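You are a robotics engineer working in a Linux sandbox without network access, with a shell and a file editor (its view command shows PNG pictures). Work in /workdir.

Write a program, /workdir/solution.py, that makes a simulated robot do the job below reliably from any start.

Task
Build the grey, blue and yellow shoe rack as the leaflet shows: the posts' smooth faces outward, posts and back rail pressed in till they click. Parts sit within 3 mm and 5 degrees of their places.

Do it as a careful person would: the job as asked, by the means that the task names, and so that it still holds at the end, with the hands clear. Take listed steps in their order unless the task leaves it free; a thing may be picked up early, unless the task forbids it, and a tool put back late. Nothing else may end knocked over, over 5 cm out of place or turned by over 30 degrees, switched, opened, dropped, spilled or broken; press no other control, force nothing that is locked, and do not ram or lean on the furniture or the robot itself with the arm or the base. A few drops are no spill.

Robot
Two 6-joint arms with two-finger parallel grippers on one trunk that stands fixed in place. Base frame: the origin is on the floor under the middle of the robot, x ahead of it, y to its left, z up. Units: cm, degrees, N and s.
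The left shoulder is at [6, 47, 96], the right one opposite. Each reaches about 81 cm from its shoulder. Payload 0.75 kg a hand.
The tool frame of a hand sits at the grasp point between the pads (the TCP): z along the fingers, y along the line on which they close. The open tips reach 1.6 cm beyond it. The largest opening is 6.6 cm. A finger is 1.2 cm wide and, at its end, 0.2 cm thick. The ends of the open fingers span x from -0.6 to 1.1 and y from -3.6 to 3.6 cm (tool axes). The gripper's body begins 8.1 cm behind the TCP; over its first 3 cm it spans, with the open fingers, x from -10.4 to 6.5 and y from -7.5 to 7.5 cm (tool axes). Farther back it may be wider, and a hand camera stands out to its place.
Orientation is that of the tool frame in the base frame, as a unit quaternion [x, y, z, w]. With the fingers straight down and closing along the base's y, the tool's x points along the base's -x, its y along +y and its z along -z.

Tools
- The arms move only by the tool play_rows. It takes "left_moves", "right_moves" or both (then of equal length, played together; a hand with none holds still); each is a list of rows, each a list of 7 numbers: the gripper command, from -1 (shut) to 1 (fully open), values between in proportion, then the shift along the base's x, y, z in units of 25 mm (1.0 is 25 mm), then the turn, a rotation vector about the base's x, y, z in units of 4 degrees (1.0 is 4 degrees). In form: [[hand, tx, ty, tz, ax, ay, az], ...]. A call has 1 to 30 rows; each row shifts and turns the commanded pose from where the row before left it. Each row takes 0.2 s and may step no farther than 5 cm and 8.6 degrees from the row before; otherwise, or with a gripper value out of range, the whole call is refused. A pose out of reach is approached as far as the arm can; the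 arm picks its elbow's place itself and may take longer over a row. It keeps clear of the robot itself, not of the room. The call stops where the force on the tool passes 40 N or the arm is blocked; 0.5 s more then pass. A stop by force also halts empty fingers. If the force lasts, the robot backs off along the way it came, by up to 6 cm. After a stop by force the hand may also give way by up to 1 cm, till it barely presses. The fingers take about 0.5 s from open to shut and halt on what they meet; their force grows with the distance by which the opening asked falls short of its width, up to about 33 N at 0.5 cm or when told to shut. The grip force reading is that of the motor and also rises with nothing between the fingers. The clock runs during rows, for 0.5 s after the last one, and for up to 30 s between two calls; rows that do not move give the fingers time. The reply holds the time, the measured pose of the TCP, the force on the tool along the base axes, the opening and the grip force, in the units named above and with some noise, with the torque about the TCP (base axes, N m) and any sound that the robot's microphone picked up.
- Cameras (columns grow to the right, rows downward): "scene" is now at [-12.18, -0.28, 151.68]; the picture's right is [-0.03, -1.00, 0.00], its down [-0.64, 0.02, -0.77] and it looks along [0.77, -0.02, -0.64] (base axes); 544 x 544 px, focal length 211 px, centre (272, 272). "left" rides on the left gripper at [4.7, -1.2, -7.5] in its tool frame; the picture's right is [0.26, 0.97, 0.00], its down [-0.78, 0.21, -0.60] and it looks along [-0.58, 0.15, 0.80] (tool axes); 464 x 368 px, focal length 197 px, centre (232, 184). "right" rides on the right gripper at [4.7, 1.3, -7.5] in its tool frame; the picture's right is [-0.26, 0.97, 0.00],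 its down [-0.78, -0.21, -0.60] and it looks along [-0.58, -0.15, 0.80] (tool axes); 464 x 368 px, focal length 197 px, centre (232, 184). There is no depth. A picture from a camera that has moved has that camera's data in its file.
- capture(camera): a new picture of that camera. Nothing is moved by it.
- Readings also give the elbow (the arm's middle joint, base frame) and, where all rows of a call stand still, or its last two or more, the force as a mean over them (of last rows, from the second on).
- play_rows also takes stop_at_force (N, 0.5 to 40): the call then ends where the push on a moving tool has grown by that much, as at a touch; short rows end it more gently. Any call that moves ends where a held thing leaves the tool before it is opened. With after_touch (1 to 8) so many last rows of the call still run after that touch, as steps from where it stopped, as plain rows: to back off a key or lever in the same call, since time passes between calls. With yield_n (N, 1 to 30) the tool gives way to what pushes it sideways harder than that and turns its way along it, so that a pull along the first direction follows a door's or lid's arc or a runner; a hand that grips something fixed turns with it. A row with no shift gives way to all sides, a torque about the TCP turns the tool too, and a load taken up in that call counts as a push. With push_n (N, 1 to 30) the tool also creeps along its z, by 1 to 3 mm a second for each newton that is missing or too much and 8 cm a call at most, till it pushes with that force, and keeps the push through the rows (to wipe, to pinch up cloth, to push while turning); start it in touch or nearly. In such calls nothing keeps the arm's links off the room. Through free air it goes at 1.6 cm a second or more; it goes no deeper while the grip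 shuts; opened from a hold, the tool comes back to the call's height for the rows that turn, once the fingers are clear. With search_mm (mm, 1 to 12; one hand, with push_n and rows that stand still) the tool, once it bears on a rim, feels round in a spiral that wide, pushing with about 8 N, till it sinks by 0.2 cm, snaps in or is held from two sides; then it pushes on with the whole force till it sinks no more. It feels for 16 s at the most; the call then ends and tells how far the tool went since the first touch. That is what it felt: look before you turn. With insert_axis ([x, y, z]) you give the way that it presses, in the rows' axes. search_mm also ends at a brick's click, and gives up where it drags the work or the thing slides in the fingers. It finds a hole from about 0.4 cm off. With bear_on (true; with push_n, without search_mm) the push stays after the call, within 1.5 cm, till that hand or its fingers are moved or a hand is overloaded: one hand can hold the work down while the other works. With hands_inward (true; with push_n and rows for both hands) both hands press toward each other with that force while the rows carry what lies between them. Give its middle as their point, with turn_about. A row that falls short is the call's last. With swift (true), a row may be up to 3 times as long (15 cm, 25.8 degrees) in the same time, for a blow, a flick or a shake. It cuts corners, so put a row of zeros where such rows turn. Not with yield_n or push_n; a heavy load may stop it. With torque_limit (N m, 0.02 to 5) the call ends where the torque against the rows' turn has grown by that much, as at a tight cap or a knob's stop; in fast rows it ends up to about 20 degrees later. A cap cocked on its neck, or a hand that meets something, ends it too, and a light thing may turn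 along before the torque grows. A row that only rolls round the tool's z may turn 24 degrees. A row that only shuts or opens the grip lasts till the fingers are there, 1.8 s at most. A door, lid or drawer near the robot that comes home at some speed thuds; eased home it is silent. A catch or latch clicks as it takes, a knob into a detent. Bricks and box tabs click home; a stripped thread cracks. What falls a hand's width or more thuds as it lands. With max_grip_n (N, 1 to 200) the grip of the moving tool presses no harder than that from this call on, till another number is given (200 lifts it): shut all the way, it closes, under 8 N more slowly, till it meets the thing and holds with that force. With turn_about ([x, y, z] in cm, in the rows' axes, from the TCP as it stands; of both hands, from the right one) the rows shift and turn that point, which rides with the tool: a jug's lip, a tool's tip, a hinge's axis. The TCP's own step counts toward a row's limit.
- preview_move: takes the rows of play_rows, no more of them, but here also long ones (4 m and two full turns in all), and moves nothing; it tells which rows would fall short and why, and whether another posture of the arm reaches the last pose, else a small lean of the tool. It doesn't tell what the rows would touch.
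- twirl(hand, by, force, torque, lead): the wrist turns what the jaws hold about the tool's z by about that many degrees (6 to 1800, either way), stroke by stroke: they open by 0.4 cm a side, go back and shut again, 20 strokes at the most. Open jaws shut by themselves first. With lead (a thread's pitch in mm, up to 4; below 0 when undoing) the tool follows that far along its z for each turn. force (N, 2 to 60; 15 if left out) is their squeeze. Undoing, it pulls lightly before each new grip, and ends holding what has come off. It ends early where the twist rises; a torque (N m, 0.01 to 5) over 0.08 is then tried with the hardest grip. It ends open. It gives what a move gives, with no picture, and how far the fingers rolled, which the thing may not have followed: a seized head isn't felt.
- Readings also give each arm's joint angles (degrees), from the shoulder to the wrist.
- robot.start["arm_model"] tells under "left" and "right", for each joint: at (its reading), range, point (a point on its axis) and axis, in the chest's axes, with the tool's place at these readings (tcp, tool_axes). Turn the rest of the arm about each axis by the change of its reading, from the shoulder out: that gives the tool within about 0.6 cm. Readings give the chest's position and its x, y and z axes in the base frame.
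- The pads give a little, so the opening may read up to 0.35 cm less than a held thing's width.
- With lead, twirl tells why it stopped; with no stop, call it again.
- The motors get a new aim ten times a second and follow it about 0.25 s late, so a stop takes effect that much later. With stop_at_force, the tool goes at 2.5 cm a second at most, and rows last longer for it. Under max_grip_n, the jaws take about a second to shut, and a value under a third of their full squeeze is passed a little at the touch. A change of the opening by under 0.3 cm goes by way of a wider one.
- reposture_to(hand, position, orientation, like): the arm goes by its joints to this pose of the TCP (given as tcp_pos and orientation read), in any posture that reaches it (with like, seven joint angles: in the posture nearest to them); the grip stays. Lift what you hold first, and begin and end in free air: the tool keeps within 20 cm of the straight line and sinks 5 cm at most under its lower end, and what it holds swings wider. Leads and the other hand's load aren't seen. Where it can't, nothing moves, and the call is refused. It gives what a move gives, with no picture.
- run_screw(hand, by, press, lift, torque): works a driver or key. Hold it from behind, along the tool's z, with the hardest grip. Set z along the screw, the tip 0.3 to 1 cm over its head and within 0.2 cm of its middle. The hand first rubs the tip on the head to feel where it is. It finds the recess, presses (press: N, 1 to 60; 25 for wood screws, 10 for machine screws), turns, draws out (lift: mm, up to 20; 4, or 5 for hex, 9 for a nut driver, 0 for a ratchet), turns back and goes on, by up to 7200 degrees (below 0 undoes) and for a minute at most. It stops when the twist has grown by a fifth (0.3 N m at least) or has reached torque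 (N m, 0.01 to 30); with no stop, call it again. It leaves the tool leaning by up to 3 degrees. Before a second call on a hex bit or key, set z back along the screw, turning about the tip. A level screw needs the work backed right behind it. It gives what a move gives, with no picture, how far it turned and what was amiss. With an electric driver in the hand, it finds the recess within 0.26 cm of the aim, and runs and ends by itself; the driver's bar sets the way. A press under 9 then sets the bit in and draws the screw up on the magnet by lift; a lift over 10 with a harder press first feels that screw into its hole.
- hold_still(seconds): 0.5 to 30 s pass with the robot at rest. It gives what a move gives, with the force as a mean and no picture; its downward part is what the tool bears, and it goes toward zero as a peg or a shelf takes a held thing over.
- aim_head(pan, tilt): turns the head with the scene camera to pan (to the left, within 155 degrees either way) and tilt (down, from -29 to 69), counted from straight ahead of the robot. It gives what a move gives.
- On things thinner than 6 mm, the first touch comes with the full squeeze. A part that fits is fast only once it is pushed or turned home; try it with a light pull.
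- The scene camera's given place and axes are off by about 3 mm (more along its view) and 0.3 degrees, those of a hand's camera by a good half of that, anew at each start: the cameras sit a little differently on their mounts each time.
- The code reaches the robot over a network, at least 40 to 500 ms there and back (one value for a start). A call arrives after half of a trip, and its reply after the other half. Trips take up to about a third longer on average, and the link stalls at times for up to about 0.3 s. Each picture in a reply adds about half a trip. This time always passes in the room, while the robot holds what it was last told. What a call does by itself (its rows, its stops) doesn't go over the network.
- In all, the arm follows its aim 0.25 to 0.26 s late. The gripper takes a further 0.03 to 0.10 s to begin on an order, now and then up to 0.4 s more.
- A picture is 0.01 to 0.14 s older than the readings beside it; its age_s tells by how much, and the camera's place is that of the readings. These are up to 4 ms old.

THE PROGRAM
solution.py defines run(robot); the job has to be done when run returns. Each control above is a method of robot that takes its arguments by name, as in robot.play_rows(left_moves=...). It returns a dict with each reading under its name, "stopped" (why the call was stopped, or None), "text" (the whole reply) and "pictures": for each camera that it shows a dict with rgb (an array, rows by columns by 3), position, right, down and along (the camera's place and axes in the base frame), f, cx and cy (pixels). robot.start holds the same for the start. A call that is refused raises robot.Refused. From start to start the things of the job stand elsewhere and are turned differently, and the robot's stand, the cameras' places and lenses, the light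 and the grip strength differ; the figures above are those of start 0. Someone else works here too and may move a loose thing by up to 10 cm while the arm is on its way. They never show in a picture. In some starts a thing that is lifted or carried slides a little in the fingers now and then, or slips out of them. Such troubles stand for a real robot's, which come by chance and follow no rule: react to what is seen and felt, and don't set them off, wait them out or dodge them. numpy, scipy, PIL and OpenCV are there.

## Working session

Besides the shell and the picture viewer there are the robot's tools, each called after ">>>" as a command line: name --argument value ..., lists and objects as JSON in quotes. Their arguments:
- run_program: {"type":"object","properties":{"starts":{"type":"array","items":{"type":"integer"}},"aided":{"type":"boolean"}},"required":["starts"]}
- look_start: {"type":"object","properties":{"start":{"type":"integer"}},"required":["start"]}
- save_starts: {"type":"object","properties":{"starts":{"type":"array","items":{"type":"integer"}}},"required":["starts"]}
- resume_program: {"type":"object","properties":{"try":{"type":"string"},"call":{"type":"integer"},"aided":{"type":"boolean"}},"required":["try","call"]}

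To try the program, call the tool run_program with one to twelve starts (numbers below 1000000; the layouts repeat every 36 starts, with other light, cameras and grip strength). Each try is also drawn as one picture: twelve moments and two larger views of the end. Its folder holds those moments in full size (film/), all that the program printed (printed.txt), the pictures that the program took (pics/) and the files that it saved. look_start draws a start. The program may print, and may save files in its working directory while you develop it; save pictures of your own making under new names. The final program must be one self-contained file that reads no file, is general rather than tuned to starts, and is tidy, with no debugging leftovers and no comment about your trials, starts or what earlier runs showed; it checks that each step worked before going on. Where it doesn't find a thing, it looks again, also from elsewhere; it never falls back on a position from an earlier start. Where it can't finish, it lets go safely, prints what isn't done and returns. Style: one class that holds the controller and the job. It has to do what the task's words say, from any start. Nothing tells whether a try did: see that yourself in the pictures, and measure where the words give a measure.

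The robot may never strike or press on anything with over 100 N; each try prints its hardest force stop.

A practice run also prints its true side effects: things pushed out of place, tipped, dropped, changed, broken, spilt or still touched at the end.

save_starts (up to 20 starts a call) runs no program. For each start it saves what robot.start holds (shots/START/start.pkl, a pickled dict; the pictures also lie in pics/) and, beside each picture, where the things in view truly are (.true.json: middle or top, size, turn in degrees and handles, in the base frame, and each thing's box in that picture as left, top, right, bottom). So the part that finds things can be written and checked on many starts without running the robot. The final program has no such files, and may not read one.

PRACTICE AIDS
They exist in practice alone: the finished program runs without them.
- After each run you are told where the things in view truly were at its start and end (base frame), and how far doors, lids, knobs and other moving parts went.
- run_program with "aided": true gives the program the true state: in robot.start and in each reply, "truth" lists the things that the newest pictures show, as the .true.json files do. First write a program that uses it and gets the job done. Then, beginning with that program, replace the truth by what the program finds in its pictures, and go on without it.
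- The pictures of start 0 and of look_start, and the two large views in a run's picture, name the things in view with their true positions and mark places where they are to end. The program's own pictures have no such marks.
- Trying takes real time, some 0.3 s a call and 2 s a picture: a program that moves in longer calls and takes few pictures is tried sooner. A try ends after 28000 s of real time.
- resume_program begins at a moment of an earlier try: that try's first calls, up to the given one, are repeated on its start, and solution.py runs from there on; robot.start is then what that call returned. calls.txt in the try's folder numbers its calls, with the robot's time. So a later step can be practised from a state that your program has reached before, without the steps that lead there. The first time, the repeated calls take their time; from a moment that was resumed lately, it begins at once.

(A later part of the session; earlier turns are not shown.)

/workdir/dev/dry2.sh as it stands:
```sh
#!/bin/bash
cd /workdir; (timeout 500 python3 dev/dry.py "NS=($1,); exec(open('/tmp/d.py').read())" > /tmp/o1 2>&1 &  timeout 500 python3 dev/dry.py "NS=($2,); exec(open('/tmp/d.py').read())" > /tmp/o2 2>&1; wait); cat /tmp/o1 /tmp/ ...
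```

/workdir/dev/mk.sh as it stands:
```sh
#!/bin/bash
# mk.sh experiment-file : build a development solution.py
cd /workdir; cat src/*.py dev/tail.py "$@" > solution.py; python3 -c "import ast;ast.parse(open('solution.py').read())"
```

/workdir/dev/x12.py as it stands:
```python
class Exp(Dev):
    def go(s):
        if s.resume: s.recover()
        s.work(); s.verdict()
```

```bash
cd /workdir && cat src/a_geom.py src/b_see.py src/c_arm.py
```

```text
from contextlib import suppress
from functools import cache, lru_cache
from itertools import product
from types import SimpleNamespace

import cv2
import numpy as np
from scipy.linalg import block_diag
from scipy.ndimage import gaussian_filter
from scipy.sparse.csgraph import dijkstra
from scipy.spatial.transform import Rotation

EX, EY, EZ = np.eye(3)


class Trouble(Exception):
    """A step did not work out."""


class Rec(SimpleNamespace):
    """A plain record, told from others by identity."""
    __eq__, __ne__, __hash__ = object.__eq__, object.__ne__, object.__hash__


# ---------------------------------------------------------------- poses

def rot(vector):
    """Rotation matrix of a rotation vector in degrees."""
    return cv2.Rodrigues(np.radians(np.asarray(vector, float)))[0]


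def rotvec(matrix):
    return Rotation.from_matrix(matrix[:3, :3]).as_rotvec(degrees=True)


def frame(position=(0, 0, 0), rotation=None):
    """Pose matrices (any leading shape) of positions and rotations."""
    position, rotation = np.asarray(position, float), np.eye(3) if rotation is None else rotation
    T = np.zeros(np.broadcast_shapes(position.shape[:-1], rotation.shape[:-2]) + (4, 4))
    T[..., :3, :3], T[..., :3, 3], T[..., 3, 3] = rotation, position, 1
    return T


def upright(x, y, z, yaw=0.0):
    return frame((x, y, z), rot((0, 0, yaw)))


def inv(T):
    back = np.swapaxes(T[..., :3, :3], -1, -2)
    return frame(-(back @ T[..., :3, 3:])[..., 0], back)


def apply(T, points):
    """Points moved by a pose; a stack of poses gives a stack of point sets."""
    shift = T[:3, 3] if T.ndim == 2 else T[..., None, :3, 3]
    return np.asarray(points, float) @ np.swapaxes(T[..., :3, :3], -1, -2) + shift


def moved(T, shift=(0, 0, 0), turn=(0, 0, 0), about=None):
    """T shifted and turned along the base axes; the turn is about its origin or the given point."""
    pivot = T[:3, 3] if about is None else np.asarray(about, float)
    R = rot(turn)
    return frame(pivot + R @ (T[:3, 3] - pivot) + shift, R @ T[:3, :3])


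def gap(A, B):
    """Shift (cm) and turn (degrees) that take pose A to pose B, in the base axes."""
    return B[:3, 3] - A[:3, 3], rotvec(B[:3, :3] @ A[:3, :3].T)


def between(A, B, share):
    shift, turn = gap(A, B)
    return moved(A, share * shift, share * turn)


def norm(v):
    return np.linalg.norm(v, axis=-1)


def unit(v):
    v = np.asarray(v, float)
    return v / np.maximum(norm(v), 1e-12)[..., None]


def yaw_of(T):
    return np.degrees(np.arctan2(T[1, 0] - T[0, 1], T[0, 0] + T[1, 1]))


def tilt_of(T):
    return np.degrees(np.arccos(np.clip(T[2, 2], -1, 1)))


def wrap(angle):
    return (angle + 180) % 360 - 180


# ---------------------------------------------------------------- meshes

def loft(rings):
    """Closed surface through a stack of rings; ring points i and -1-i face each other."""
    rings = np.asarray(rings, float)
    n, m = rings.shape[:2]
    faces = []
    for k in range(n - 1):
        for i in range(m):
            a, b = k * m + i, k * m + (i + 1) % m
            faces += [(a, b, b + m), (a, b + m, a + m)]
    top = (n - 1) * m
    for i in range(m // 2 - 1):
        a, b, c, d = i, i + 1, m - 2 - i, m - 1 - i
        faces += [(a, c, b), (a, d, c), (top + a, top + b, top + c), (top + a, top + c, top + d)]
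    V, F = rings.reshape(-1, 3), np.array(faces)
    if np.einsum('ij,ij', V[F[:, 0]], np.cross(V[F[:, 1]], V[F[:, 2]])) < 0:
        F = F[:, ::-1]
    return V, F


def prism(outline, z0, z1):
    return loft([[(x, y, z) for x, y in outline] for z in (z0, z1)])


def block(x0, x1, y0, y1, z0, z1):
    return prism([(x0, y0), (x1, y0), (x1, y1), (x0, y1)], z0, z1)


def mesh(pieces, marks=()):
    """Triangles with their edges; marks are outlines of dark openings, counter-clockwise from outside."""
    starts = np.cumsum([0] + [len(v) for v, _ in pieces])
    V = np.vstack([v for v, _ in pieces])
    F = np.vstack([f + s for (_, f), s in zip(pieces, starts)])
    N = unit(np.cross(V[F[:, 1]] - V[F[:, 0]], V[F[:, 2]] - V[F[:, 0]]))
    owner = {(a, b): k for k, f in enumerate(F.tolist()) for a, b in zip(f, f[1:] + f[:1])}
    E = np.array([(a, b, k, owner[b, a]) for (a, b), k in owner.items() if a < b])
    left, right = N[E[:, 2]], N[E[:, 3]]
    bend = np.sum(left * right, 1)
    convex = np.sum(np.cross(left, right) * (V[E[:, 1]] - V[E[:, 0]]), 1) > 0
    keep = convex & (bend < 0.99999)
    ends, left, right, sharp = V[E[keep, :2]], left[keep], right[keep], bend[keep] < 0.6
    index = E[keep, :2]
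    is_mark = np.zeros(len(ends), bool)
    for outline in marks:
        P = np.asarray(outline, float)
        up = np.tile(unit(np.cross(P[1] - P[0], P[2] - P[1])), (len(P), 1))
        ids = len(V) + np.arange(len(P))
        V = np.vstack([V, P])
        index = np.vstack([index, np.column_stack([ids, np.roll(ids, -1)])])
        left, right = np.vstack([left, up]), np.vstack([right, up])
        sharp, is_mark = np.append(sharp, [True] * len(P)), np.append(is_mark, [True] * len(P))
    return Rec(V=V, F=F, N=N, index=index, left=left, right=right, sharp=sharp, mark=is_mark,
               middle=(V.min(0) + V.max(0)) / 2)


# ---------------------------------------------------------------- solids: sets of boxes, for clearance and shadows

def boxes(bounds, T=np.eye(4)):
    """Boxes from rows (x0, x1, y0, y1, z0, z1) given in the frame T."""
    bounds = np.array(bounds, float).reshape(-1, 3, 2)
    return Rec(T=T @ frame(bounds.mean(2)), half=np.abs(np.diff(bounds)[..., 0]) / 2)


def joined(solids):
    return Rec(T=np.concatenate([s.T for s in solids]), half=np.concatenate([s.half for s in solids]))


def carried(T, solid, grow=0.0):
    return Rec(T=T @ solid.T, half=solid.half + grow)


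def beads(solid, least=0.3):
    """Spheres (x, y, z, radius) that fill a solid."""
    found = []
    for T, half in zip(solid.T, solid.half):
        radius = max(half.min(), least)
        span = np.maximum(half - 0.9 * radius, 0)
        axes = [np.linspace(-s, s, int(np.ceil(s / radius - 0.3)) + 1) if s > 0.3 * radius else [0] for s in span]
        points = apply(T, np.stack(np.meshgrid(*axes), -1).reshape(-1, 3))
        found.append(np.column_stack([points, np.full(len(points), radius)]))
    return np.vstack(found)


def clearance(points, radii, solid, limit=4.0):
    """Least distance (up to the limit) between each set of spheres, points[k], and a solid."""
    flat = points.reshape(-1, 3).astype(np.float32)
    radii = np.broadcast_to(radii, points.shape[:-1]).reshape(-1).astype(np.float32)
    reach = np.einsum('kij,kj->ki', np.abs(solid.T[:, :3, :3]), solid.half) + limit + radii.max()
    low, high = solid.T[:, :3, 3] - reach, solid.T[:, :3, 3] + reach
    least, (x, y, z) = np.full(len(flat), limit, np.float32), np.ascontiguousarray(flat.T)
    for k in np.flatnonzero(np.all((low < (x.max(), y.max(), z.max())) & (high > (x.min(), y.min(), z.min())), 1)):
        (x0, y0, z0), (x1, y1, z1) = low[k].tolist(), high[k].tolist()
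        near = np.flatnonzero((z < z1) & (y > y0) & (y < y1) & (x > x0) & (x < x1) & (z > z0))
        out = np.abs(solid.T[k, :3, :3].T @ (flat[near] - solid.T[k, :3, 3]).T) - solid.half[k, :, None]
        distance = np.sqrt(np.sum(np.maximum(out, 0) ** 2, 0)) + np.minimum(out.max(0), 0)
        least[near] = np.minimum(least[near], distance - radii[near])
    return least.reshape(points.shape[:-1]).min(-1)


def shadowed(eye, points, solid, allowance=0.4):
    """Which points a solid hides from the eye; what lies just within its surface doesn't count."""
    rays = points - eye
    length = norm(rays)
    offset = solid.T[:, :3, 3] - eye
    along = offset @ (rays / length[:, None]).T
    k, i = np.nonzero(np.sum(offset ** 2, 1)[:, None] - along ** 2 < np.sum(solid.half ** 2, 1)[:, None])
    start = -np.einsum('ki,kij->kj', offset, solid.T[:, :3, :3])[k]
    step = np.einsum('ki,kij->kj', rays[i], solid.T[k, :3, :3]) + 1e-9
    a, b = (-solid.half[k] - start) / step, (solid.half[k] - start) / step
    enter, leave = np.minimum(a, b).max(1), np.maximum(a, b).min(1)
    hidden = np.zeros(len(points), bool)
    hidden[i[(enter < leave) & (leave > 0) & (enter < 1 - allowance / length[i])]] = True
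    return hidden


# ---------------------------------------------------------------- pictures

def ramp(value, low, high):
    return np.clip((value - low) / (high - low), 0, 1)


def camera_pose(picture):
    left, _, right = np.linalg.svd(np.column_stack([picture['right'], picture['down'], picture['along']]))
    return frame(picture['position'], left @ right)


def lens_of(picture):
    return Rec(f=picture['f'], centre=np.array([picture['cx'], picture['cy']]) - 0.5, size=np.array(picture['rgb'].shape[1::-1]))


def guess_grey(picture, bluish):
    """A first idea of the grey plastic's colour, from the cast on the robot's own dark parts."""
    rgb = picture['rgb'].astype(np.float32)
    cast = rgb[(rgb.max(2) > 20) & (rgb.max(2) < 80)].mean(0) + 3
    return (165 * cast / cast[1] * np.exp([-bluish, 0, bluish])).astype(np.float32)


def make_view(picture, grey):
    """A picture prepared for fitting; grey is the plastic's colour as this camera sees it."""
    rgb = picture['rgb']
    view = Rec(rgb=rgb, image=np.sqrt(rgb / np.float32(255)), T=camera_pose(picture), free=np.ones(rgb.shape[:2], np.float32),
               screens={}, **vars(lens_of(picture)))
    paint(view, grey)
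    return view


def paint(view, grey):
    """Work out for every pixel how well it matches each of the kit's colours."""
    red, green, blue = (np.log(cv2.GaussianBlur(view.rgb.astype(np.float32), (0, 0), 0.7) + 3) - np.log(grey + 3)).transpose(2, 0, 1)
    cool, fresh = blue - red, 2 * green - red - blue
    is_blue = ramp(cool, 0.25, 0.5)
    is_yellow = ramp(-cool, 0.4, 0.55) * ramp(fresh, 0.3, 0.48)
    # A dark face takes on the warmth of what is round it.
    in_shade = ramp(np.exp(blue) - np.exp(red), -0.22, -0.14) * ramp(-green, 0.5, 0.8)
    is_grey = np.maximum(ramp(cool - 0.15 * np.maximum(green, -0.4), -0.12, -0.03), in_shade)
    is_grey *= (1 - is_blue) * ramp(-fresh, -0.5, -0.3) * ramp(green, -2.0, -1.5)
    is_grey *= 1 - ramp(view.rgb.min(2).astype(np.float32), 238, 250)
    is_wood = ramp(-cool, 0.25, 0.36) * (1 - is_yellow) * ramp(green, -1.0, -0.7) * ramp(fresh, -0.1, 0.0)
    dark = ramp(cv2.dilate(green, np.ones((9, 9))) - green, 0.2, 0.6)
    colours = {'blue': is_blue, 'yellow': is_yellow, 'grey': is_grey, 'wood': is_wood, 'hole': dark}
    view.colours = {name: value.astype(np.float32) for name, value in colours.items()}
    blurred.cache_clear()


def clear_of_fingers(view, mount, width):
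    """Mask of a hand camera's picture that leaves out its own fingers."""
    rings = ((1.6, -0.45, 0.85, 0, 0.25), (-4.4, -2.3, 2.6, 0.2, 2.2), (-5.6, -2.5, 2.6, 0.4, 2.4), (-7.5, -2, 2, 0.4, 2.4))
    free = np.ones(view.size[::-1], np.uint8)
    for s in (1, -1):
        corners = [(x, s * (width / 2 + y), z) for z, x0, x1, y0, y1 in rings for x in (x0, x1) for y in (y0, y1)]
        cv2.fillConvexPoly(free, cv2.convexHull(np.round(pixels(view, apply(inv(mount), corners))).astype(np.int32)), 0)
    return cv2.erode(free, np.ones((9, 9))).astype(np.float32)


@lru_cache(maxsize=56)
def blurred(view, name, scale):
    """A colour map, or the stack of edge maps for eight directions, smoothed over so many pixels."""
    if name != 'edges':
        return cv2.GaussianBlur(view.colours[name] * view.free, (0, 0), scale)
    if scale:
        return cv2.GaussianBlur(blurred(view, name, 0), (0, 0), scale)
    smooth = cv2.GaussianBlur(view.image, (0, 0), 0.8)
    gx, gy = cv2.Sobel(smooth, -1, 1, 0) / 8, cv2.Sobel(smooth, -1, 0, 1) / 8
    xx, xy, yy = [np.einsum('ijk,ijk->ij', a, b) for a, b in ((gx, gx), (gx, gy), (gy, gy))]
    strength = np.sqrt(xx + yy)
    thin = strength / (0.012 + cv2.dilate(strength, np.ones((5, 5))))
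    weight = thin ** 2 * view.free / np.maximum(np.hypot(xx - yy, 2 * xy), 1e-9)
    angle = np.arange(8) * np.pi / 4
    turns = np.array([np.cos(angle), np.sin(angle)], np.float32)
    return (255 * np.maximum(np.dstack([(xx - yy) * weight, 2 * xy * weight]) @ turns, 0) ** 2).astype(np.uint8)


def pixels(view, points):
    """Picture coordinates of points given in the camera's frame."""
    return points[..., :2] / np.maximum(points[..., 2:], 0.3) * view.f + view.centre


def lookup(image, uv):
    shape = uv.shape[:-1]
    if not uv.size:
        return np.zeros(shape + image.shape[2:], np.float32)
    grid = np.clip(uv, -9, 9999).astype(np.float32).reshape(-1, shape[-1], 2)
    return cv2.remap(image, grid, None, cv2.INTER_LINEAR, borderMode=cv2.BORDER_REPLICATE).reshape(shape + image.shape[2:])


def inside(view, uv, margin=4):
    return np.all((uv > margin) & (uv < view.size - 1 - margin), -1)


def biggest_patch(view, colour, height, low, high):
    """Middle of the largest patch of a colour within bounds on a level plane."""
    x, y = np.meshgrid(np.arange(low[0], high[0], 0.5), np.arange(low[1], high[1], 0.5))
    uv = pixels(view, apply(inv(view.T), np.dstack([x, y, np.full_like(x, height)])))
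    mask = (lookup(view.colours[colour], uv) > 0.5) & inside(view, uv)
    mask = cv2.morphologyEx(cv2.morphologyEx(mask.astype(np.uint8), cv2.MORPH_CLOSE, np.ones((3, 3))), cv2.MORPH_OPEN, np.ones((13, 13)))
    count, _, stats, middles = cv2.connectedComponentsWithStats(mask)
    if count < 2:
        raise Trouble(f'no {colour} shelf is to be seen')
    return np.r_[low + 0.5 * middles[1 + stats[1:, 4].argmax()], height]


def select(samples, keep):
    return Rec(**{name: value[keep] for name, value in vars(samples).items()})


def depth_at(view, shape, T, uv):
    """Depth of a mesh (at pose T in the base frame) along the rays through the pixels; inf where they miss it."""
    depth = np.full(len(uv), np.inf)
    T = inv(view.T) @ T
    X, some = apply(T, shape.V), np.arange(len(uv))
    if X[:, 2].min() > 0.5:
        corners = pixels(view, X)
        some = np.flatnonzero(np.all((uv >= corners.min(0)) & (uv <= corners.max(0)), 1))
    if not len(some) or X[:, 2].max() < 0:
        return depth
    tri, normal = X[shape.F], shape.N @ T[:3, :3].T
    offset = np.sum(normal * tri[:, 0], 1)
    keep = (offset < 0) & (tri[:, :, 2].max(1) > 0)
    tri, normal, offset = tri[keep], normal[keep], offset[keep]
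    rays = np.column_stack([(uv[some] - view.centre) / view.f, np.ones(len(some))]).astype(np.float32)
    sides = np.cross(np.roll(tri, -1, 1), tri).astype(np.float32)
    i, k = np.nonzero((rays @ sides[:, 0].T >= 0) & (rays @ sides[:, 1].T >= 0) & (rays @ sides[:, 2].T >= 0))
    np.minimum.at(depth, some[i], offset[k] / np.minimum(np.sum(rays[i] * normal[k], 1), -1e-9))
    return depth


def in_sight(view, points, skip=()):
    """Which points lie in the picture with no known thing, other than those to skip, in front of them."""
    X = apply(inv(view.T), points)
    uv = pixels(view, X)
    seen = inside(view, uv) & (X[:, 2] > 2) & (lookup(view.free, uv) > 0.9)
< truncated lines 349-430 >
... search."""
    outlines = [outline(s.view, s.body, s.T, 3) for s in sights]
    outlines = [select(samples, samples.kind != CREASE) for samples in outlines]
    shares = np.sqrt([len(samples.kind) for samples in outlines])
    if shares.max() < 3:
        return False
    sets, effect = [], np.zeros_like(cov)
    for k, (s, samples) in enumerate(zip(sights, outlines)):
        samples = select(samples, rng.permutation(len(samples.kind))[:int(180 * shares[k] / shares.sum())])
        if len(samples.kind):
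            _, _, normal, slope = placed(s.view, s.T, samples, s.pivot)
            effect[6 * k:6 * k + 6, 6 * k:6 * k + 6] = slope.T @ slope
            sets.append((k, s, samples, normal))
    total, root = sum(len(samples.kind) for _, _, samples, _ in sets), np.linalg.cholesky(cov)
    power, ways = np.linalg.eigh(root.T @ effect @ root / total)
    if power.sum() < 1.5:
        return False
    power, ways = power[power > 0.1], (root @ ways[:, power > 0.1]).T.reshape(-1, len(sights), 6)
    cloud = rng.normal(size=(count if power.sum() > 25 else count // 3, len(power)))
    cloud *= rng.uniform(0.5, 1.5, (len(cloud), 1))
    cloud[0] = 0
    for scale in [s for s in (6, 4, 3, 2, 1.4, 1, 1) if s <= max(np.sqrt(power.sum()) / 2.2, 1)]:
        score = -0.004 * total * np.sum(cloud ** 2, 1)
        for k, s, samples, normal in sets:
            score += likeness(s.view, s.body.colour, stirred(s.T, cloud @ ways[:, k], s.pivot), samples, normal, scale)
        best = cloud[np.argsort(-score)[:20]]
        steps = rng.normal(size=(600, len(power))) * rng.uniform(0.3, 1.6, (600, 1)) / np.sqrt(3 + 5 * power / scale ** 2)
        cloud = np.vstack([best, np.repeat(best, 30, 0) + steps])
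    for k, s in enumerate(sights):
        s.T = stirred(s.T, best[0] @ ways[:, k], s.pivot)
    return True


def likeness(view, colour, poses, samples, normal, scale):
    """For each pose, how well the outline's points meet edges and the body's colour, at a blur of scale pixels."""
    C = (inv(view.T) @ poses).astype(np.float32)
    x, y, z = (C[:, k, :3] @ samples.point.T.astype(np.float32) + C[:, k, 3:] for k in range(3))
    z = view.f / np.maximum(z, 1)
    (cx, cy), (width, height) = view.centre.tolist(), view.size.tolist()
    u, v = np.clip(x * z + cx, 0, width - 1), np.clip(y * z + cy, 0, height - 1)
    rim, (du, dv) = samples.kind == RIM, (normal.T * (scale + 0.6)).astype(np.float32)
    paint_map = blurred(view, colour, 0.7 * scale)
    score = cv2.remap(paint_map, u - du, v - dv, cv2.INTER_LINEAR) - 0.8 * cv2.remap(paint_map, u + du, v + dv, cv2.INTER_LINEAR)
    score = score @ rim.astype(np.float32)
    if not rim.all():
        score += 1.5 * cv2.remap(blurred(view, 'hole', scale), u[:, ~rim], v[:, ~rim], cv2.INTER_LINEAR).sum(1)
    turn = np.round(np.arctan2(dv, du) * 8 / np.pi).astype(np.int32) % 8
    cell = ((v + 0.5).astype(np.int32) * width + (u + 0.5).astype(np.int32)) * 8 + turn
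    return score + 1.5 / 255 * (1 + 0.8 * scale) ** 0.7 * blurred(view, 'edges', 0.8 * scale).take(cell).sum(1)


def refine(sights, cov, reaches=(3, 2.5, 2, 1.5)):
    """Least-squares fit of the sights' outlines to the edges, with the joint spread cov about their expected
    poses. Notes in each what its picture tells (info, pull) and the share of its outline that found an edge."""
    outlines = [outline(s.view, s.body, s.T, 2.5) for s in sights]
    prior = np.linalg.inv(cov)
    for reach in reaches:
        for s, samples in zip(sights, outlines):
            _, uv, normal, s.slope = placed(s.view, s.T, samples, s.pivot)
            s.offset, s.trust = measure(s.view, s.body.colour, samples.kind, uv, normal, reach)
            # Neighbouring points err alike, so a long outline counts for less than its number of points.
            s.weight = s.trust * np.where(samples.kind == CREASE, 0.3, 1) / (0.7 + 0.004 * s.trust.sum())
        start = np.concatenate([twist_to(s.expected, s.T, s.pivot) for s in sights])
        change = np.zeros((len(sights), 6))
        for _ in range(4):
            for s, step in zip(sights, change):
                weighted = s.slope.T * s.weight / (1 + ((s.offset - s.slope @ step) / (0.4 * reach)) ** 2) ** 2
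                s.info, s.pull = weighted @ s.slope, weighted @ s.offset
            change = np.linalg.solve(block_diag(*[s.info for s in sights]) + prior,
                                     np.concatenate([s.pull for s in sights]) - prior @ start).reshape(-1, 6)
        for s, step in zip(sights, change):
            s.T, s.pull, s.offset = stirred(s.T, step, s.pivot), s.pull - s.info @ step, s.offset - s.slope @ step
    for s, samples in zip(sights, outlines):
        hit = (np.abs(s.offset) < 1) * ramp(s.trust, 0, 0.3)
        main, holes = samples.kind != CREASE, samples.kind == HOLE
        _, uv, normal, _ = placed(s.view, s.T, samples, s.pivot)
        s.painted = lookup(s.view.colours[s.body.colour], uv - 1.5 * normal)[main].sum()
        s.count, s.support, s.holes = main.sum(), hit[main].sum() / max(main.sum(), 1), np.array([hit[holes].sum(), holes.sum()])


def silhouette(view, shape, T):
    """Mask of the pixels that a mesh covers."""
    mask, X = np.zeros(view.size[::-1], np.uint8), apply(inv(view.T) @ T, shape.V)
    corners = np.round(np.clip(pixels(view, X), -3000, 3000) * 4).astype(np.int32)
    front = np.sum((shape.N @ (view.T[:3, :3].T @ T[:3, :3]).T) * X[shape.F[:, 0]], 1) < 0
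    for face in shape.F[front & (X[shape.F, 2].min(1) > 0.3)]:
        cv2.fillConvexPoly(mask, corners[face], 1, shift=2)
    return mask


def best_line(volume, length, slopes, rng):
    """Middle (in cells), direction and mean value of the line that lies best in a volume, at one of the slopes."""
    ways = np.array([rot((0, 0, yaw)) @ rot((0, -slope, 0)) @ EX for slope in slopes for yaw in range(0, 360, 10 + slope // 3)])
    middles = rng.permutation(np.argwhere(volume >= min(0.5 * volume.max(), volume.max())))[:1500]
    steps = np.round(ways[:, None] * np.linspace(-0.5, 0.5, 13)[:, None] * length).astype(int)
    cells = np.clip(middles[:, None, None] + steps, 0, np.array(volume.shape) - 1)
    score = volume[cells[..., 0], cells[..., 1], cells[..., 2]].mean(-1)
    i, k = np.unravel_index(score.argmax(), score.shape)
    middle, way, cells = middles[i], ways[k], np.argwhere(volume > 0.4 * score[i, k])
    for _ in range(2):
        along = (cells - middle) @ way
        near = cells[(np.abs(along) < length / 2 + 1) & (norm(cells - middle - np.outer(along, way)) < 2.8)]
        if len(near) > 20:
            weights = volume[tuple(near.T)] ** 2
            middle = weights @ near / weights.sum()
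            way = np.linalg.eigh(np.cov(near.T, aweights=weights) + 8 * np.outer(ways[k], ways[k]))[1][:, 2]
    return middle, way, score[i, k]


def ribs_agree(view, thing, T):
    """Evidence, and its weight, that a post shows ribs where its inner face would be and none on its smooth one."""
    eye = apply(inv(T), view.T[:3, 3])
    facing = unit(eye - (0, 0, 6.5))[0]
    weight = ramp(abs(facing), 0.4, 0.7) * ramp(-norm(eye), -50, -30)
    points = apply(T, [(-0.05 if facing > 0 else -WALL, y, z) for y in (-0.5, 0, 0.5) for z in np.arange(2.0, 11.5, 0.4)])
    points = points[in_sight(view, points, [thing.name])]
    if len(points) < 30 or not weight:
        return np.zeros(2)
    uv = [pixels(view, apply(inv(view.T), points + step * T[:3, 2])) for step in (-0.35, 0, 0.35)]
    before, at, after = (np.log(lookup(view.image, spot).mean(1) + 0.05) for spot in uv)
    return np.array([np.abs(before + after - 2 * at).mean() * np.sign(-facing), 1]) * weight


# ---------------------------------------------------------------- the arms

SIDES = {'left': -1, 'right': 1}
UPPER, FORE, HAND = np.array([5.95, 0, 30.0]), 30.0, 19.98
# The wrist is kept bent to one side, so that every tool pose has one posture.
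LOW = np.array([-80, -75, 42, -172, 12, -172.0])
HIGH = np.array([115, 68, 168, 172, 122, 172.0])


def other(hand):
    return 'left' if hand == 'right' else 'right'


def shoulder(hand):
    return np.array([6.0, -47.0 * SIDES[hand], 96.0])


def spin(axis, angle):
    """Rotation matrices about a coordinate axis for an array of angles in degrees."""
    angle = np.radians(angle)
    R = np.zeros(np.shape(angle) + (3, 3))
    i, j = (axis + 1) % 3, (axis + 2) % 3
    R[..., axis, axis] = 1
    R[..., i, i] = R[..., j, j] = np.cos(angle)
    R[..., j, i] = np.sin(angle)
    R[..., i, j] = -R[..., j, i]
    return R


def links(hand, q):
    """Joint axes, joint places, elbow, wrist and tool pose for joint angles (any leading shape)."""
    q, s = np.asarray(q, float), SIDES[hand]
    waist = spin(2, s * q[..., 0])
    upper = waist @ spin(1, q[..., 1])
    fore = upper @ spin(1, q[..., 2])
    rolled = fore @ spin(2, s * q[..., 3])
    tool = rolled @ spin(1, q[..., 4]) @ spin(2, s * q[..., 5])
    elbow = shoulder(hand) + upper @ UPPER
    wrist = elbow + FORE * fore[..., 2]
    base = np.broadcast_to(shoulder(hand), elbow.shape)
    axes = np.stack([s * waist[..., 2], waist[..., 1], waist[..., 1], s * fore[..., 2], rolled[..., 1], s * tool[..., 2]], -2)
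    places = np.stack([base, base, elbow, wrist, wrist, wrist], -2)
    return Rec(axes=axes, places=places, elbow=elbow, wrist=wrist, T=frame(wrist + HAND * tool[..., 2], tool))


def joints_for(hand, T):
    """Joint angles for tool poses (any leading shape); see slack for whether they can be taken."""
    s, R = SIDES[hand], T[..., :3, :3]
    w = T[..., :3, 3] - HAND * R[..., 2] - shoulder(hand)
    upper, offset = norm(UPPER), np.arctan2(UPPER[0], UPPER[2])
    bend = np.arccos(np.clip((norm(w) ** 2 - upper ** 2 - FORE ** 2) / (2 * upper * FORE), -1, 1))
    waist = np.degrees(np.arctan2(w[..., 1], w[..., 0]))
    lift = np.arctan2(norm(w[..., :2]), w[..., 2]) - np.arctan2(FORE * np.sin(bend), upper + FORE * np.cos(bend))
    M = np.swapaxes(spin(2, waist) @ spin(1, np.degrees(lift + bend)), -1, -2) @ R
    rest = np.degrees([lift - offset, bend + offset, s * np.arctan2(M[..., 1, 2], M[..., 0, 2]),
                       np.arccos(np.clip(M[..., 2, 2], -1, 1)), s * np.arctan2(M[..., 2, 1], -M[..., 2, 0])])
    return np.stack([s * waist, *rest], -1)


def slack(q):
    """Degrees left to the nearest limit; below zero the posture is out of reach."""
    return np.minimum(q - LOW, HIGH - q).min(-1)


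def hand_solid(hand, width):
    """Fingers, gripper body and cameras in the tool frame."""
    finger = np.array([(-0.6, 1.05, 0, 0.5, 0.4, 1.6), (-1.15, 1.45, 0, 1.0, -1.0, 0.4), (-1.7, 2.0, 0, 1.6, -2.8, -1.0),
                       (-2.5, 2.6, 0.2, 2.4, -8.1, -2.8)]) + (0, 0, width / 2, width / 2, 0, 0)
    y = 1.3 * SIDES[hand]
    return boxes([*finger, *finger * (1, 1, -1, -1, 1, 1), (-2.3, 2.3, -7.5, 7.5, -11.3, -8.1), (-11.5, -2.3, -2.4, 2.4, -14, -8.6),
                  (2.3, 6.7, y - 1.6, y + 1.6, -10.2, -7.1), (-3, 3, -3, 3, -22.5, -11.3)])


def limb_solid(hand, q):
    """Forearm and upper arm in the base frame."""
    arm = links(hand, q)
    fore = np.column_stack([np.cross(arm.axes[1], unit(arm.wrist - arm.elbow)), arm.axes[1], unit(arm.wrist - arm.elbow)])
    upper = np.column_stack([np.cross(arm.axes[1], unit(arm.elbow - shoulder(hand))), arm.axes[1], unit(arm.elbow - shoulder(hand))])
    return joined([boxes((-3, 3, -3.5, 3.5, -3, 32), frame(arm.elbow, fore)), boxes((-5, 4, -5, 5, 0, 33), frame(shoulder(hand), upper))])


def whole_arm(hand, T, width, grow=0.0):
    return joined([carried(T, hand_solid(hand, width), grow), limb_solid(hand, joints_for(hand, T))])


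def room_for(hand, q, spheres, solid, limit=4.0):
    """Clearance from a solid of the arm at the postures q; spheres are those that ride with the tool."""
    arm = links(hand, q)
    along = np.linspace(0, 1, 9)[:, None]
    points = np.concatenate([apply(arm.T, spheres[:, :3]), arm.elbow[:, None] + along * (arm.wrist - arm.elbow)[:, None]], 1)
    return clearance(points, np.r_[spheres[:, 3], np.full(9, 3.8)], solid, limit)


def strides(a, b, length):
    """Postures from a to b, so spaced that nothing on the arm goes much farther than length between two."""
    count = int(np.ceil(norm((b - a) * (0.9, 0.9, 0.7, 0.35, 0.45, 0.25)) / length))
    return np.linspace(a, b, max(count, 1) + 1)


def route(hand, start, goal, room, rng, trials=1500):
    """Postures that lead from start to goal with clearance, or None; room(q) gives the clearance of postures.
    Two trees grow toward each other; the clearance asked for is less near tight ends, and shrinks if they fail to meet."""
    ends, weights, margin = np.array([start, goal]), np.array([0.9, 0.9, 0.7, 0.3, 0.4, 0.2]), 2.5
    tight = np.minimum(room(ends), margin) - 0.35

    def advance(a, b):
        """The free part of the straight way from a to b, and whether that is all of it."""
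        q = strides(a, b, 1.5)
        for first in range(0, len(q), 16):
            some = q[first:first + 16]
            free = room(some) >= np.minimum(margin, (tight + 0.1 * np.maximum(norm((some[:, None] - ends) * weights) - 2, 0)).min(1))
            if not free.all():
                return q[:first + free.argmin()], False
        return q, True

    def grow(tree, target):
        """Add a branch toward the target. Gives the way to its end from the root, and whether it got there."""
        way = tree[norm((np.array([way[-1] for way in tree]) - target) * weights).argmin()]
        q, arrived = advance(way[-1], target)
        if arrived or len(q) > 3:
            tree.append(way + [q[-1 if arrived else -2]])
            return tree[-1], arrived
        return None, False

    trees = [[start]], [[goal]]
    for trial in range(trials):
        margin, own, far = max(2.5 - 0.5 * (trial // 150), 1.0), trees[trial % 2], trees[1 - trial % 2]
        target = own[rng.integers(len(own))][-1]
        if not trial:
            target = goal
        elif rng.uniform() < 0.6:
            size = rng.uniform(0.15, 1)
            T = links(hand, target).T @ frame(-12 * size * rng.uniform() * EZ)
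            target = joints_for(hand, moved(T, size * (rng.normal(size=3) * 7 + (-3, 0, 16)), size * rng.normal(size=3) * 12))
        else:
            target = target + rng.uniform() * (far[rng.integers(len(far))][-1] - target) + rng.normal(size=6) * 9 / weights
        way, _ = grow(own, np.clip(target, LOW + 2, HIGH - 2) if trial else target)
        rest, met = grow(far, way[-1]) if way else (None, False)
        if met:
            stops = (way + rest[-2::-1])[::-1 if trial % 2 else 1]
            for _ in range(2):
                marks = np.vstack([strides(a, b, 14)[:-1] for a, b in zip(stops, stops[1:])] + [goal])
                stops, k = [start], 0
                while k < len(marks) - 1:
                    k = next(i for i in range(len(marks) - 1, k, -1) if i == k + 1 or advance(marks[k], marks[i])[1])
                    stops.append(marks[k])
            return stops
    return None
```

```bash
cd /workdir && cat /tmp/d.py dev/dry.py; dev/mk.sh dev/x12.py && time dev/dry2.sh 26,0,11,25 22,5,19,29
```

```text
for n in NS:
    d=dry(state('026_start%d'%n)); t0=time.time(); r=''
    try: d.build()
    except KeyError as e: r='FAIL %s'%e
    print(n,r,'shoves',d.shoves,'takes',d.takes,'calls',d.n(),'%.0f s'%(time.time()-t0),'travel cpu sum %.0f max %.0f rows mean %.0f max %d'%(*(f(d.tt,0)[i] for i,f in ((0,np.sum),(0,np.max),(1,np.mean),(1,np.max))),),flush=True)
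# kinematic dry run without vision
exec(open('/workdir/dev/plan.py').read().split("if __name__=='__main__':\n    t_=time.time(); exec(sys")[0])
os.chdir('/tmp/fake'); G['FRICTION']*=0
class Dry(Dev):
    pics=deep=False; verbose=False
    def look(s,c,*t): return []
    def snap(s,c): raise KeyError('snap')
    def log(s,*a):
        s.lines=getattr(s,'lines',[])+[(s.n(),a)]
        if s.verbose: print('   [%d]'%s.n(),*a,flush=True)
        if a[0]=='TROUBLE':
            for n,b in [l for l in s.lines if l[1][0] not in ('  width','landed','released')][-s.tail:]: print('   [%d]'%n,*b)
            print('   ',[f.name for f in traceback.extract_tb(a[1].__traceback__)]); raise KeyError(str(a[1]))
    tail=7
    def mark(s,*a): s.log('MARK',*a)
    def dump(s,*a): pass
    def set_grip(s,h,w,**o):
        s.fake.wid[h]=w if w else getattr(s,'expect',0); super().set_grip(h,w,**o)
    def take(s,th,st):
        s.expect=grips_of(th.kind).width[st.grip]; s.takes+=1
        try: super().take(th,st)
        finally: s.expect=0
    def draw_in(s,part,place,entry): s.slide(part.parent.name,place@inv(part.T)); return True
    def follow(s,h,path,**o):
        r=super().follow(h,path,**o)
        if o.get('push_n')==2: s.slide(h,moved(s.arms[h].T,-1.2*EZ))
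        return r
    def travel(s,*a):
        t0=time.time(); n=len(s.robot.calls); super().travel(*a); s.tt=getattr(s,'tt',[])+[(time.time()-t0,sum(len(v) for c in s.robot.calls[n:] for v in c[1].values()))]
    def plan_grips(s,th,*a,**k):
        p=super().plan_grips(th,*a,**k)
        if p and 'most' not in k: s.log('plan',show(s,th,p))
        return p
    def turn_base(s,c): s.shoves+=1; super().turn_base(c)
    def drag(s,*c): s.shoves+=10; super().drag(*c)
class F2(Fake):
    def play_rows(s,**k):
        r=super().play_rows(**k)
        for h in SIDES: r[h+'_width']=s.r[h+'_width']=s.wid[h]
        return r
def dry(j,verbose=False):
    d=Dry(F2(0)); d.fake=f=d.robot.robot; f.wid={h:6.6 for h in SIDES}; d.load(j.state()); d.verbose=verbose; d.takes=d.shoves=0; d.unseen=TABLE
    for h,a in d.arms.items():
        f.r[h+'_tcp_pos']=a.read[:3,3]; f.r[h+'_orientation']=Rot.from_matrix(a.read[:3,:3]).as_quat(); f.r[h+'_width']=6.6
    for t in d.things.values(): t.misses=0
    return d
if __name__=='__main__':
    t_=time.time(); exec(sys.argv[1]); print('%.1f s'%(time.time()-t_))
26  shoves 32 takes 31 calls 453 28 s travel cpu sum 9 max 1 rows mean 29 max 73
0  shoves 23 takes 24 calls 380 18 s travel cpu sum 8 max 1 rows mean 27 max 87
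11  shoves 22 takes 24 calls 365 24 s travel cpu sum 13 max 3 rows mean 28 max 79
25  shoves 23 takes 28 calls 416 17 s travel cpu sum 8 max 1 rows mean 27 max 51
87.5 s
22  shoves 10 takes 24 calls 337 22 s travel cpu sum 7 max 1 rows mean 27 max 73
5  shoves 23 takes 20 calls 333 15 s travel cpu sum 8 max 1 rows mean 26 max 83
19  shoves 22 takes 22 calls 347 19 s travel cpu sum 8 max 1 rows mean 27 max 75
   [14] plan 2.4 r(-0,0,12|0.0 0.2 -1.0 w1)
   [17] take right grey corner post 1 [-0.4  0.  12.5] [ 0.   0.2 -1. ] 0.8 at [ 37. -22.  89.] [ 0.1  0.1 -1. ]
   [21] plan 3.2 r(-0,0,12|0.0 0.2 -1.0 w1)
   [21] MARK press grey corner post 1
   [32] MARK mount grey corner post 1
   [32] MARK aside blue corner post 2
   [32] TROUBLE the blue corner post 2 lies where no hand can move it
    ['persist', '<lambda>', 'mount', 'mount', 'fetch', 'set_aside', 'set_aside', 'fetch', 'coax', 'drag', 'drag']
29 FAIL 'the blue corner post 2 lies where no hand can move it' shoves 21 takes 1 calls 32 9 s travel cpu sum 1 max 0 rows mean 23 max 53
66.1 s
real	1m28.203s
user	2m25.725s
sys	0m1.124s
```

```bash
cd /workdir && cat src/d_kit.py
```

```text
# ---------------------------------------------------------------- the kit
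# A post has its origin at the foot, on the middle of its smooth face, x outward and z up. A shelf has its origin on
# the middle of its top, y toward the back. The rail has its origin at the foot of its back, the board on its top.

TABLE = 74.0
WIDE, DEEP, ROUND, THICK = 12.52, 13.02, 2.70, 1.7
POST, PEG, WALL, RAIL = 13.13, 1.46, 0.76, 4.45
LEVELS = POST * np.array([0, 0.012, 0.035, 0.07, 0.11, 0.16, 0.25, 0.45, 0.62, 0.74, 0.82, 0.88, 0.93, 0.965, 0.988, 1])
STANDING = np.array([[1, 0, 0], [0, 0, 1], [0, -1, 0.0]])


def bend(along, depth, radius):
    """Plan of the points that lie so far along, and so deep under, a flat or rounded face."""
    along, depth = np.broadcast_arrays(np.asarray(along, float), depth)
    if not radius:
        return np.stack([-depth, along], -1)
    angle = np.clip(along / radius, -np.pi / 4, np.pi / 4)
    extra, r = along - angle * radius, radius - depth
    return np.stack([r * np.cos(angle) - extra * np.sin(angle) - radius, r * np.sin(angle) + extra * np.cos(angle)], -1)


def face_at(along, radius):
    """Frame on such a face, x outward."""
    return upright(*bend(along, 0.0, radius), 0, np.clip(np.degrees(along / radius), -45, 45) if radius else 0)


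def level(T, plan, z=0.0):
    return apply(T, np.column_stack([plan, np.full(len(plan), z)]))


def oblong(T, half, near, far):
    return level(T, [(-near, -half), (-near, half), (-far, half), (-far, -half)])


def corner_site(side, back=DEEP):
    cut = ROUND * (1 - np.sqrt(0.5))
    return upright(side * (WIDE - cut), back - cut, 0, 90 - 45 * side)


def side_site(side):
    return upright(side * WIDE, -5.51, 0, 90 - 90 * side)


def post_shape(radius, widths, peg, tabs):
    rings = []
    for z, width in zip(LEVELS, widths):
        arc = np.linspace(-1, 1, 7) * min(radius * np.pi / 4, width - 0.05) if radius else []
        along = np.r_[-width, arc, width]
        rings.append(level(np.eye(4), np.vstack([bend(along, 0.0, radius), bend(along, WALL, radius)[::-1]]), z))
    pegs = [prism(oblong(face_at(s, radius), 0.555, 0.28, 0.65)[:, :2], -PEG, 0) for s in (-peg, peg)]
    return mesh([loft(rings), *pegs, *[prism(oblong(face_at(s, radius), 0.56, 0.25, 0.63)[:, :2], POST, 14.44) for s in tabs]])


def shelf_shape():
    def ring(inset, z):
        corner = level(corner_site(1), bend(np.linspace(-1, 1, 7) * ROUND * np.pi / 4, inset, ROUND), z)
        return np.vstack([corner, (corner * (-1, 1, 1))[::-1], corner * (-1, -1, 1), (corner * (1, -1, 1))[::-1]])
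    holes = [oblong(site, 0.63, 0.24, 0.75) for side in (1, -1) for s in (1, -1)
             for site in (corner_site(side) @ face_at(2.16 * s, ROUND), side_site(side) @ face_at(1.55 * s, 0))]
    return mesh([loft([ring(-0.08, -THICK), ring(-0.08, -0.3), ring(0.0, 0)])], holes)


def rail_shape():
    def ring(z):
        along = np.r_[-3.03, np.linspace(-1, 1, 7) * ROUND * np.pi / 4]
        outer, inner = (level(corner_site(1, 0), bend(along, depth, ROUND), z) for depth in (0.0, WALL))
        return np.vstack([outer, (outer * (-1, 1, 1))[::-1], inner * (-1, 1, 1), inner[::-1]])
    pegs = [prism(oblong(corner_site(side, 0) @ face_at(2.17 * s, ROUND), 0.555, 0.28, 0.65)[:, :2], -PEG, 0)
            for side in (1, -1) for s in (1, -1)]
    return mesh([loft([ring(0), ring(RAIL)]), *pegs])


def corner_solid(T, spans):
    """A rounded wall from rows (half its length, from z, to z)."""
    solids = [boxes((-WALL - 0.05, 0, -0.85, 0.85, spans[0][1], spans[-1][2]), T)]
    for s in (1, -1):
        solids += [boxes((-WALL, 0, -1.0 * s, (width - 1.8) * s, z0, z1), T @ face_at(1.8 * s, ROUND)) for width, z0, z1 in spans]
    return joined(solids)


def board_blocks():
    holders = [(x - 3.58, x + 3.58, y - 2.98, y + 2.98, 0, 1.67) for x in (-10.5, 0.5) for y in (21.9, 30.9, -21.07, -30.07)]
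    bars = [(-11, 3, *sorted((y + 0.96 * s, y + 2.13 * s)), 0, 4.96) for y in (40.5, -40.5) for s in (1, -1)]
    return [(-17, 17, -44, 44, -0.75, 0), *holders, *bars, (7.78, 8.53, -39.7, -13.8, 0, 0.46), (12.3, 13.06, -39.7, -13.8, 0, 2.48)]


# Where the board's holders take the parts.
HOLDERS = {
    **{f'{colour} corner post {k + 1}': upright(x + 0.35, -21.85 - 9 * k, 1.71, -45) for colour, x in (('grey', -10.5), ('blue', 0.5)) for k in (0, 1)},
    **{f'{colour} side post {k + 1}': upright(x, 21 + 9 * k, 1.71, -90) for colour, x in (('grey', -10.5), ('blue', 0.5)) for k in (0, 1)},
    'blue shelf': frame((-4, 41.35, 13.1), STANDING), 'yellow shelf': frame((-4, -39.65, 13.1), STANDING),
    'yellow rail': upright(12.0, -26.5, 1.47, -90)}

KINDS = {
    'side post': Rec(
        shape=post_shape(0, [3.29, 3.29, 2.64, 2.18, 1.91, 1.63, 1.55, 1.51, 1.56, 1.71, 1.99, 2.35, 2.78, 3.22, 3.78, 3.78],
                         1.54, (-3.09, 0, 3.09)),
        solid=boxes([(-WALL, 0, -w, w, z0, z1) for w, z0, z1 in ((2.1, -PEG, 11), (3.2, 0, 0.8), (2.7, 11, 12.3), (3.7, 12.3, 14.44))])),
    'corner post': Rec(
        shape=post_shape(ROUND, [3.05, 3.05, 2.64, 2.31, 2.14, 2.02, 1.97, 1.97, 1.99, 2.05, 2.14, 2.31, 2.62, 3.07, 3.7, 3.7], 2.175, (0,)),
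        solid=joined([corner_solid(np.eye(4), ((2.9, -PEG, 0.8), (2.05, 0.8, 11.7), (3.5, 11.7, POST))), boxes((-WALL, 0, -0.6, 0.6, POST, 14.44))])),
    'shelf': Rec(shape=shelf_shape(), solid=boxes([(-12.6, 12.6, -11.6, 11.6, -THICK, 0), (-11.1, 11.1, -13.1, 13.1, -THICK, 0)])),
    'rail': Rec(shape=rail_shape(), solid=joined([boxes((-10.2, 10.2, -WALL, 0, 0, RAIL)),
                                                  *[corner_solid(corner_site(side, 0), ((3.0, -PEG, RAIL),)) for side in (1, -1)]])),
    'board': Rec(shape=mesh([block(*bounds) for bounds in board_blocks()]), solid=boxes(board_blocks())),
}


def grip_set(rows):
    """Grips from rows (point, way of the fingers, closing line, width, cost to hold, cost to press in), each both ways up."""
    rows = [(frame(point, np.column_stack([np.cross(s * closing, way), s * closing, way])), *rest)
            for point, way, closing, *rest in rows for s in (1, -1)]
    return Rec(**dict(zip(('T', 'width', 'hold', 'press'), map(np.array, zip(*rows)))))


def leaning(pitch, toward):
    """The way straight down, swung by pitch degrees toward a level direction."""
    return np.sin(np.radians(pitch)) * toward - np.cos(np.radians(pitch)) * EZ


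def side_post_grips():
    rows = [((-0.4, 0, 11.8), -EZ, EX, 0.8, 0, 0)]
    for s in (1, -1):
        rows += [((-0.4, 0, 11.8), leaning(s * pitch, EY), EX, 0.8, pitch / 60, pitch / 40) for pitch in (15, 30, 45)]
        rows += [((-0.4, 1.6 * s, 12.2), leaning(-s * pitch, EY), EX, 0.8, 0.2 + pitch / 90, 0.3 + pitch / 60) for pitch in (20, 40, 55, 70, 90)]
        rows += [((-0.4, y * s, 12.8), leaning(-s * pitch, EY), EX, 0.8, 1.0, 1.6) for y, pitch in ((0.8, 56), (2.4, 44), (2.4, 50))]
        for z in (2.8, 5.2, 8.0):
            rows += [((-0.38, 0, z), leaning(s * pitch, EY), EX, 0.8, 0.2, 0.8) for pitch in (35, 50, 70, 90, 110, 130)]
        for z in (4.0, 6.8):
            rows += [((-0.38, 0, z), leaning(s * pitch, EX), EY, 3.8, 9, 20) for pitch in (45, 60, 75, 90, 110, 130)]
            for pitch in (65, 90, 115):
                way = leaning(s * pitch, EX)
                rows.append(((-0.38 + 0.45 * s, 0, z) - (1.6 + 0.6 * abs(way[2])) * way, way, EY, 3.8, 9, 20))
    return grip_set(rows)


def corner_post_grips():
    rows = [((-0.4, 0, 12.5), leaning(pitch, EY), EX, 0.8, abs(pitch) / 60, abs(pitch) / 40) for pitch in (-10, 0, 10)]
    for s in (1, -1):
        for z in (2.8, 5.2, 8.0):
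            rows += [((-0.63, 0.3 * s, z), leaning(s * pitch, EY), EX, 1.3, 0.6, 1.2) for pitch in (60, 75, 90, 110, 130)]
        # The wall near one edge, and the flat wings at the head.
        for along, z, pitches, width, hold in ((1.0, 3.0, (50, 70, 90, 110, 130), 1.0, 1.2), (1.0, 9.0, (50, 70, 90, 110, 130), 1.0, 1.2),
                                               (2.9, 12.5, (0, 25, 50, 70, 90, 115), 0.8, 1.4)):
            face = face_at(along * s, ROUND)
            for pitch in pitches:
                way = leaning(-s * pitch, face[:3, 1])
                rows.append((apply(face, (-0.45, 0, z)) - 0.7 * way, way, face[:3, 0], width, hold, 13))
        for z in (3.2, 6.0, 8.8):
            rows += [((-0.8, 0, z), leaning(s * pitch, EX), EY, 3.6, 0.6, 1.3) for pitch in (45, 60, 75, 90, 110, 130)]
            for pitch in (50, 70, 90, 110, 130):
                way = leaning(s * pitch, EX)
                rows.append(((0.05 if s > 0 else -1.75, 0, z) - 1.6 * way - 0.6 * s * abs(way[2]) * EX, way, EY, 3.6, 1.0 + abs(pitch - 90) / 60, 6))
    return grip_set(rows)


def shelf_grips():
    rows = []
    for k in range(4):
        T = upright(0, 0, -THICK / 2, 90 * k)
        out, half = (WIDE, DEEP) if k % 2 == 0 else (DEEP, WIDE)
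        for along in (-9.5, -5.0, -1.5, 1.5, 5.0, 9.5):
            for swing in (-45, -22, 0, 22, 45):
                if along * swing >= 0 or abs(along) < 9:
                    rows.append((apply(T, (out - 1.6, along, 0)), T[:3, :3] @ rot((0, 0, swing)) @ -EX, EZ, THICK,
                                 abs(along) / 12 + abs(swing) / 90, abs(along) / 12 + abs(swing) / 90))
    return grip_set(rows)


def rail_grips():
    rows = []
    for x in (-7.5, -4, 0, 4, 7.5):
        for pitch in (-60, -45, -30, -15, 0, 15, 30, 45, 60, 150, 180, 210):
            rows.append(((x, -WALL / 2, 2.7 if pitch < 90 else 1.8), leaning(pitch, EX), EY, 0.8, abs(x) / 10 + min(abs(pitch), 60) / 120,
                         abs(x) / 3 + abs(pitch) / 60))
    rows += [((x, -WALL / 2, 4.3), leaning(pitch, EX), EY, 0.8, 1.5, 2 + abs(x) / 3) for x in (-5, 0, 5) for pitch in (-20, 0, 20)]
    for s in (1, -1):
        # The turned-in ends, and the wall from edge to edge.
        for pitch in (-60, -40, -20, 0, 20, 40, 60, 90, 120, 140, 160, 180):
            way = leaning(pitch, EY)
            rows.append(((s * (WIDE - WALL / 2), -2.75, RAIL / 2) - (0.5 + 0.6 * abs(way[2])) * way, way, EX, 0.8, 1.6, 9))
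        for x in (-6.5, 0, 6.5):
            for pitch in (-35, 0, 35):
                way = rot((0, 0, pitch)) @ (s * EY)
                rows.append(((x, 0.05 if s > 0 else -1.6, RAIL / 2) - (1.6 + 0.6 * abs(way[0])) * way, way, EZ, RAIL, 3.0 if s > 0 else 1.4, 9))
    return grip_set(rows)


KINDS['side post'].grips, KINDS['corner post'].grips = side_post_grips(), corner_post_grips()
KINDS['shelf'].grips, KINDS['rail'].grips = shelf_grips(), rail_grips()
OPENING, BACK = 2.2, 4.5


def backed(T, distance):
    return T @ frame((0, 0, -distance))


@cache
def hand_spheres(hand, width):
    return beads(hand_solid(hand, width))


def opening_for(width):
    return min(round(width + OPENING, 1), 6.6)


@cache
def closing_spheres(hand, width):
    """The open hand, and its fingertips as they close on that width."""
    shut = hand_spheres(hand, max(width, 0.0))
    return np.vstack([hand_spheres(hand, opening_for(width)), shut[shut[:, 2] > 0.4]])


def room_beside(grips, T, width):
    """How far the open hand keeps, in each of the grips, from another hand that holds the part at T."""
    return clearance(grips.swept, grips.radii, carried(T, hand_solid('right', opening_for(width))), 2.0).min(1)


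def hand_points(tools, widths):
    """Spheres of the open hand on its way to each of the tool poses: their places and radii."""
    spheres = np.array([hand_spheres('left', opening_for(width)) for width in widths])
    return np.stack([apply(backed(tools, back), spheres[..., :3]) for back in (0, 2, BACK)], 1), spheres[:, None, :, 3]


@cache
def grips_of(kind):
    """The grips of a kind in which the open hand keeps off the part, and which pairs leave room for both hands."""
    grips = KINDS[kind].grips
    grips = select(grips, clearance(*hand_points(grips.T, grips.width), KINDS[kind].solid).min(1) > 0.15)
    swept, grips.radii = hand_points(grips.T, grips.width)
    grips.swept = swept[:, ::2]
    room = np.array([room_beside(grips, T, width) for T, width in zip(grips.T, grips.width)])
    grips.apart = np.minimum(room, room.T)
    return grips


@cache
def picks_of(kind, daring):
    """Tool poses for taking a resting part. It may be met at a slant round its long axis, since it rolls straight as the
    fingers shut; daring ones are also swung and shifted along the pads."""
    grips, axis, rng, picks = grips_of(kind), KINDS[kind].spine[:3, 2], np.random.default_rng(0), []
    most = {'shelf': 0, 'rail': 58}.get(kind, 36)
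    for slant in np.linspace(-most, most, 41 if daring else 2 * round(most / 12) + 1):
        slants = slant * (np.abs(grips.T[:, :3, 1] @ axis) < 0.5)
        along, swing, twist, aside, back = daring * rng.uniform((-1.2, -14, -9, -0.6, 0), (1.2, 14, 9, 0.6, 0.45), (len(slants), 5)).T
        along *= np.abs(grips.T[:, :3, 1] @ axis) < 0.3
        tools = np.array([moved(T @ moved(np.eye(4), (0, y, -b), (0, s, t), 0.8 * EZ), a * axis, angle * axis, apply(T, 0.8 * EZ))
                          for T, angle, a, s, t, y, b in zip(grips.T, slants, along, swing, twist, aside, back)])
        clear = (clearance(*hand_points(tools, grips.width), KINDS[kind].solid).min(1) > 0.15) & (daring | (slants == slant))
        cost = (slants / 24) ** 2 + 0.3 * np.abs(along) + 2 * back + (twist / 9) ** 2 + 2 * aside ** 2
        picks += [(k, tools[k], grips.width[k], cost[k]) for k in np.flatnonzero(clear)]
    return Rec(**dict(zip(('grip', 'T', 'width', 'cost'), map(np.array, zip(*picks)))))


def entry_of(kind, way, lean):
    """How a part goes into its holes: it leans and is drawn along the way, with the tip of a peg lowest."""
    pegs = KINDS[kind].shape.V[KINDS[kind].shape.V[:, 2] < -1]
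    lowest = pegs @ lean > (pegs @ lean).max() - 0.02
    return Rec(way=unit(way), turn=np.cross(EZ, lean), tip=pegs[lowest].mean(0))


def leant(entry, height):
    """Pose against its place of a part about to enter, with the tip at that height over the shelf."""
    return moved(np.eye(4), (PEG + height) * EZ - LEAD * entry.way, entry.turn, entry.tip)


LEAD = 0.4
KINDS['corner post'].entries = [entry_of('corner post', (-1, 0, 0), (-12, 0, 0))]
KINDS['side post'].entries = [entry_of('side post', (-1, s, 0), (-10, 9 * s, 0)) for s in (1, -1)]
KINDS['rail'].entries = [entry_of('rail', (s, -1, 0), (3 * s, -10, 0)) for s in (1, -1)]
for name in ('corner post', 'side post'):
    KINDS[name].telling = [(-0.5, y, z) for y in (-1.6, 1.6) for z in (0.3, 0.3, 2, 2, 5, 9)]
    KINDS[name].spine, KINDS[name].length = frame((-0.6, 0, 6.6)), 14.0
KINDS['rail'].spine, KINDS['rail'].length = frame((0, -0.6, 2.2), rot((0, 90, 0))), 23.0
KINDS['shelf'].spine = np.eye(4)
KINDS['rail'].telling = [(x, y, z) for x, y in ((-12, -3), (-9, 0), (9, 0), (12, -3)) for z in (0.3, 3)]
```

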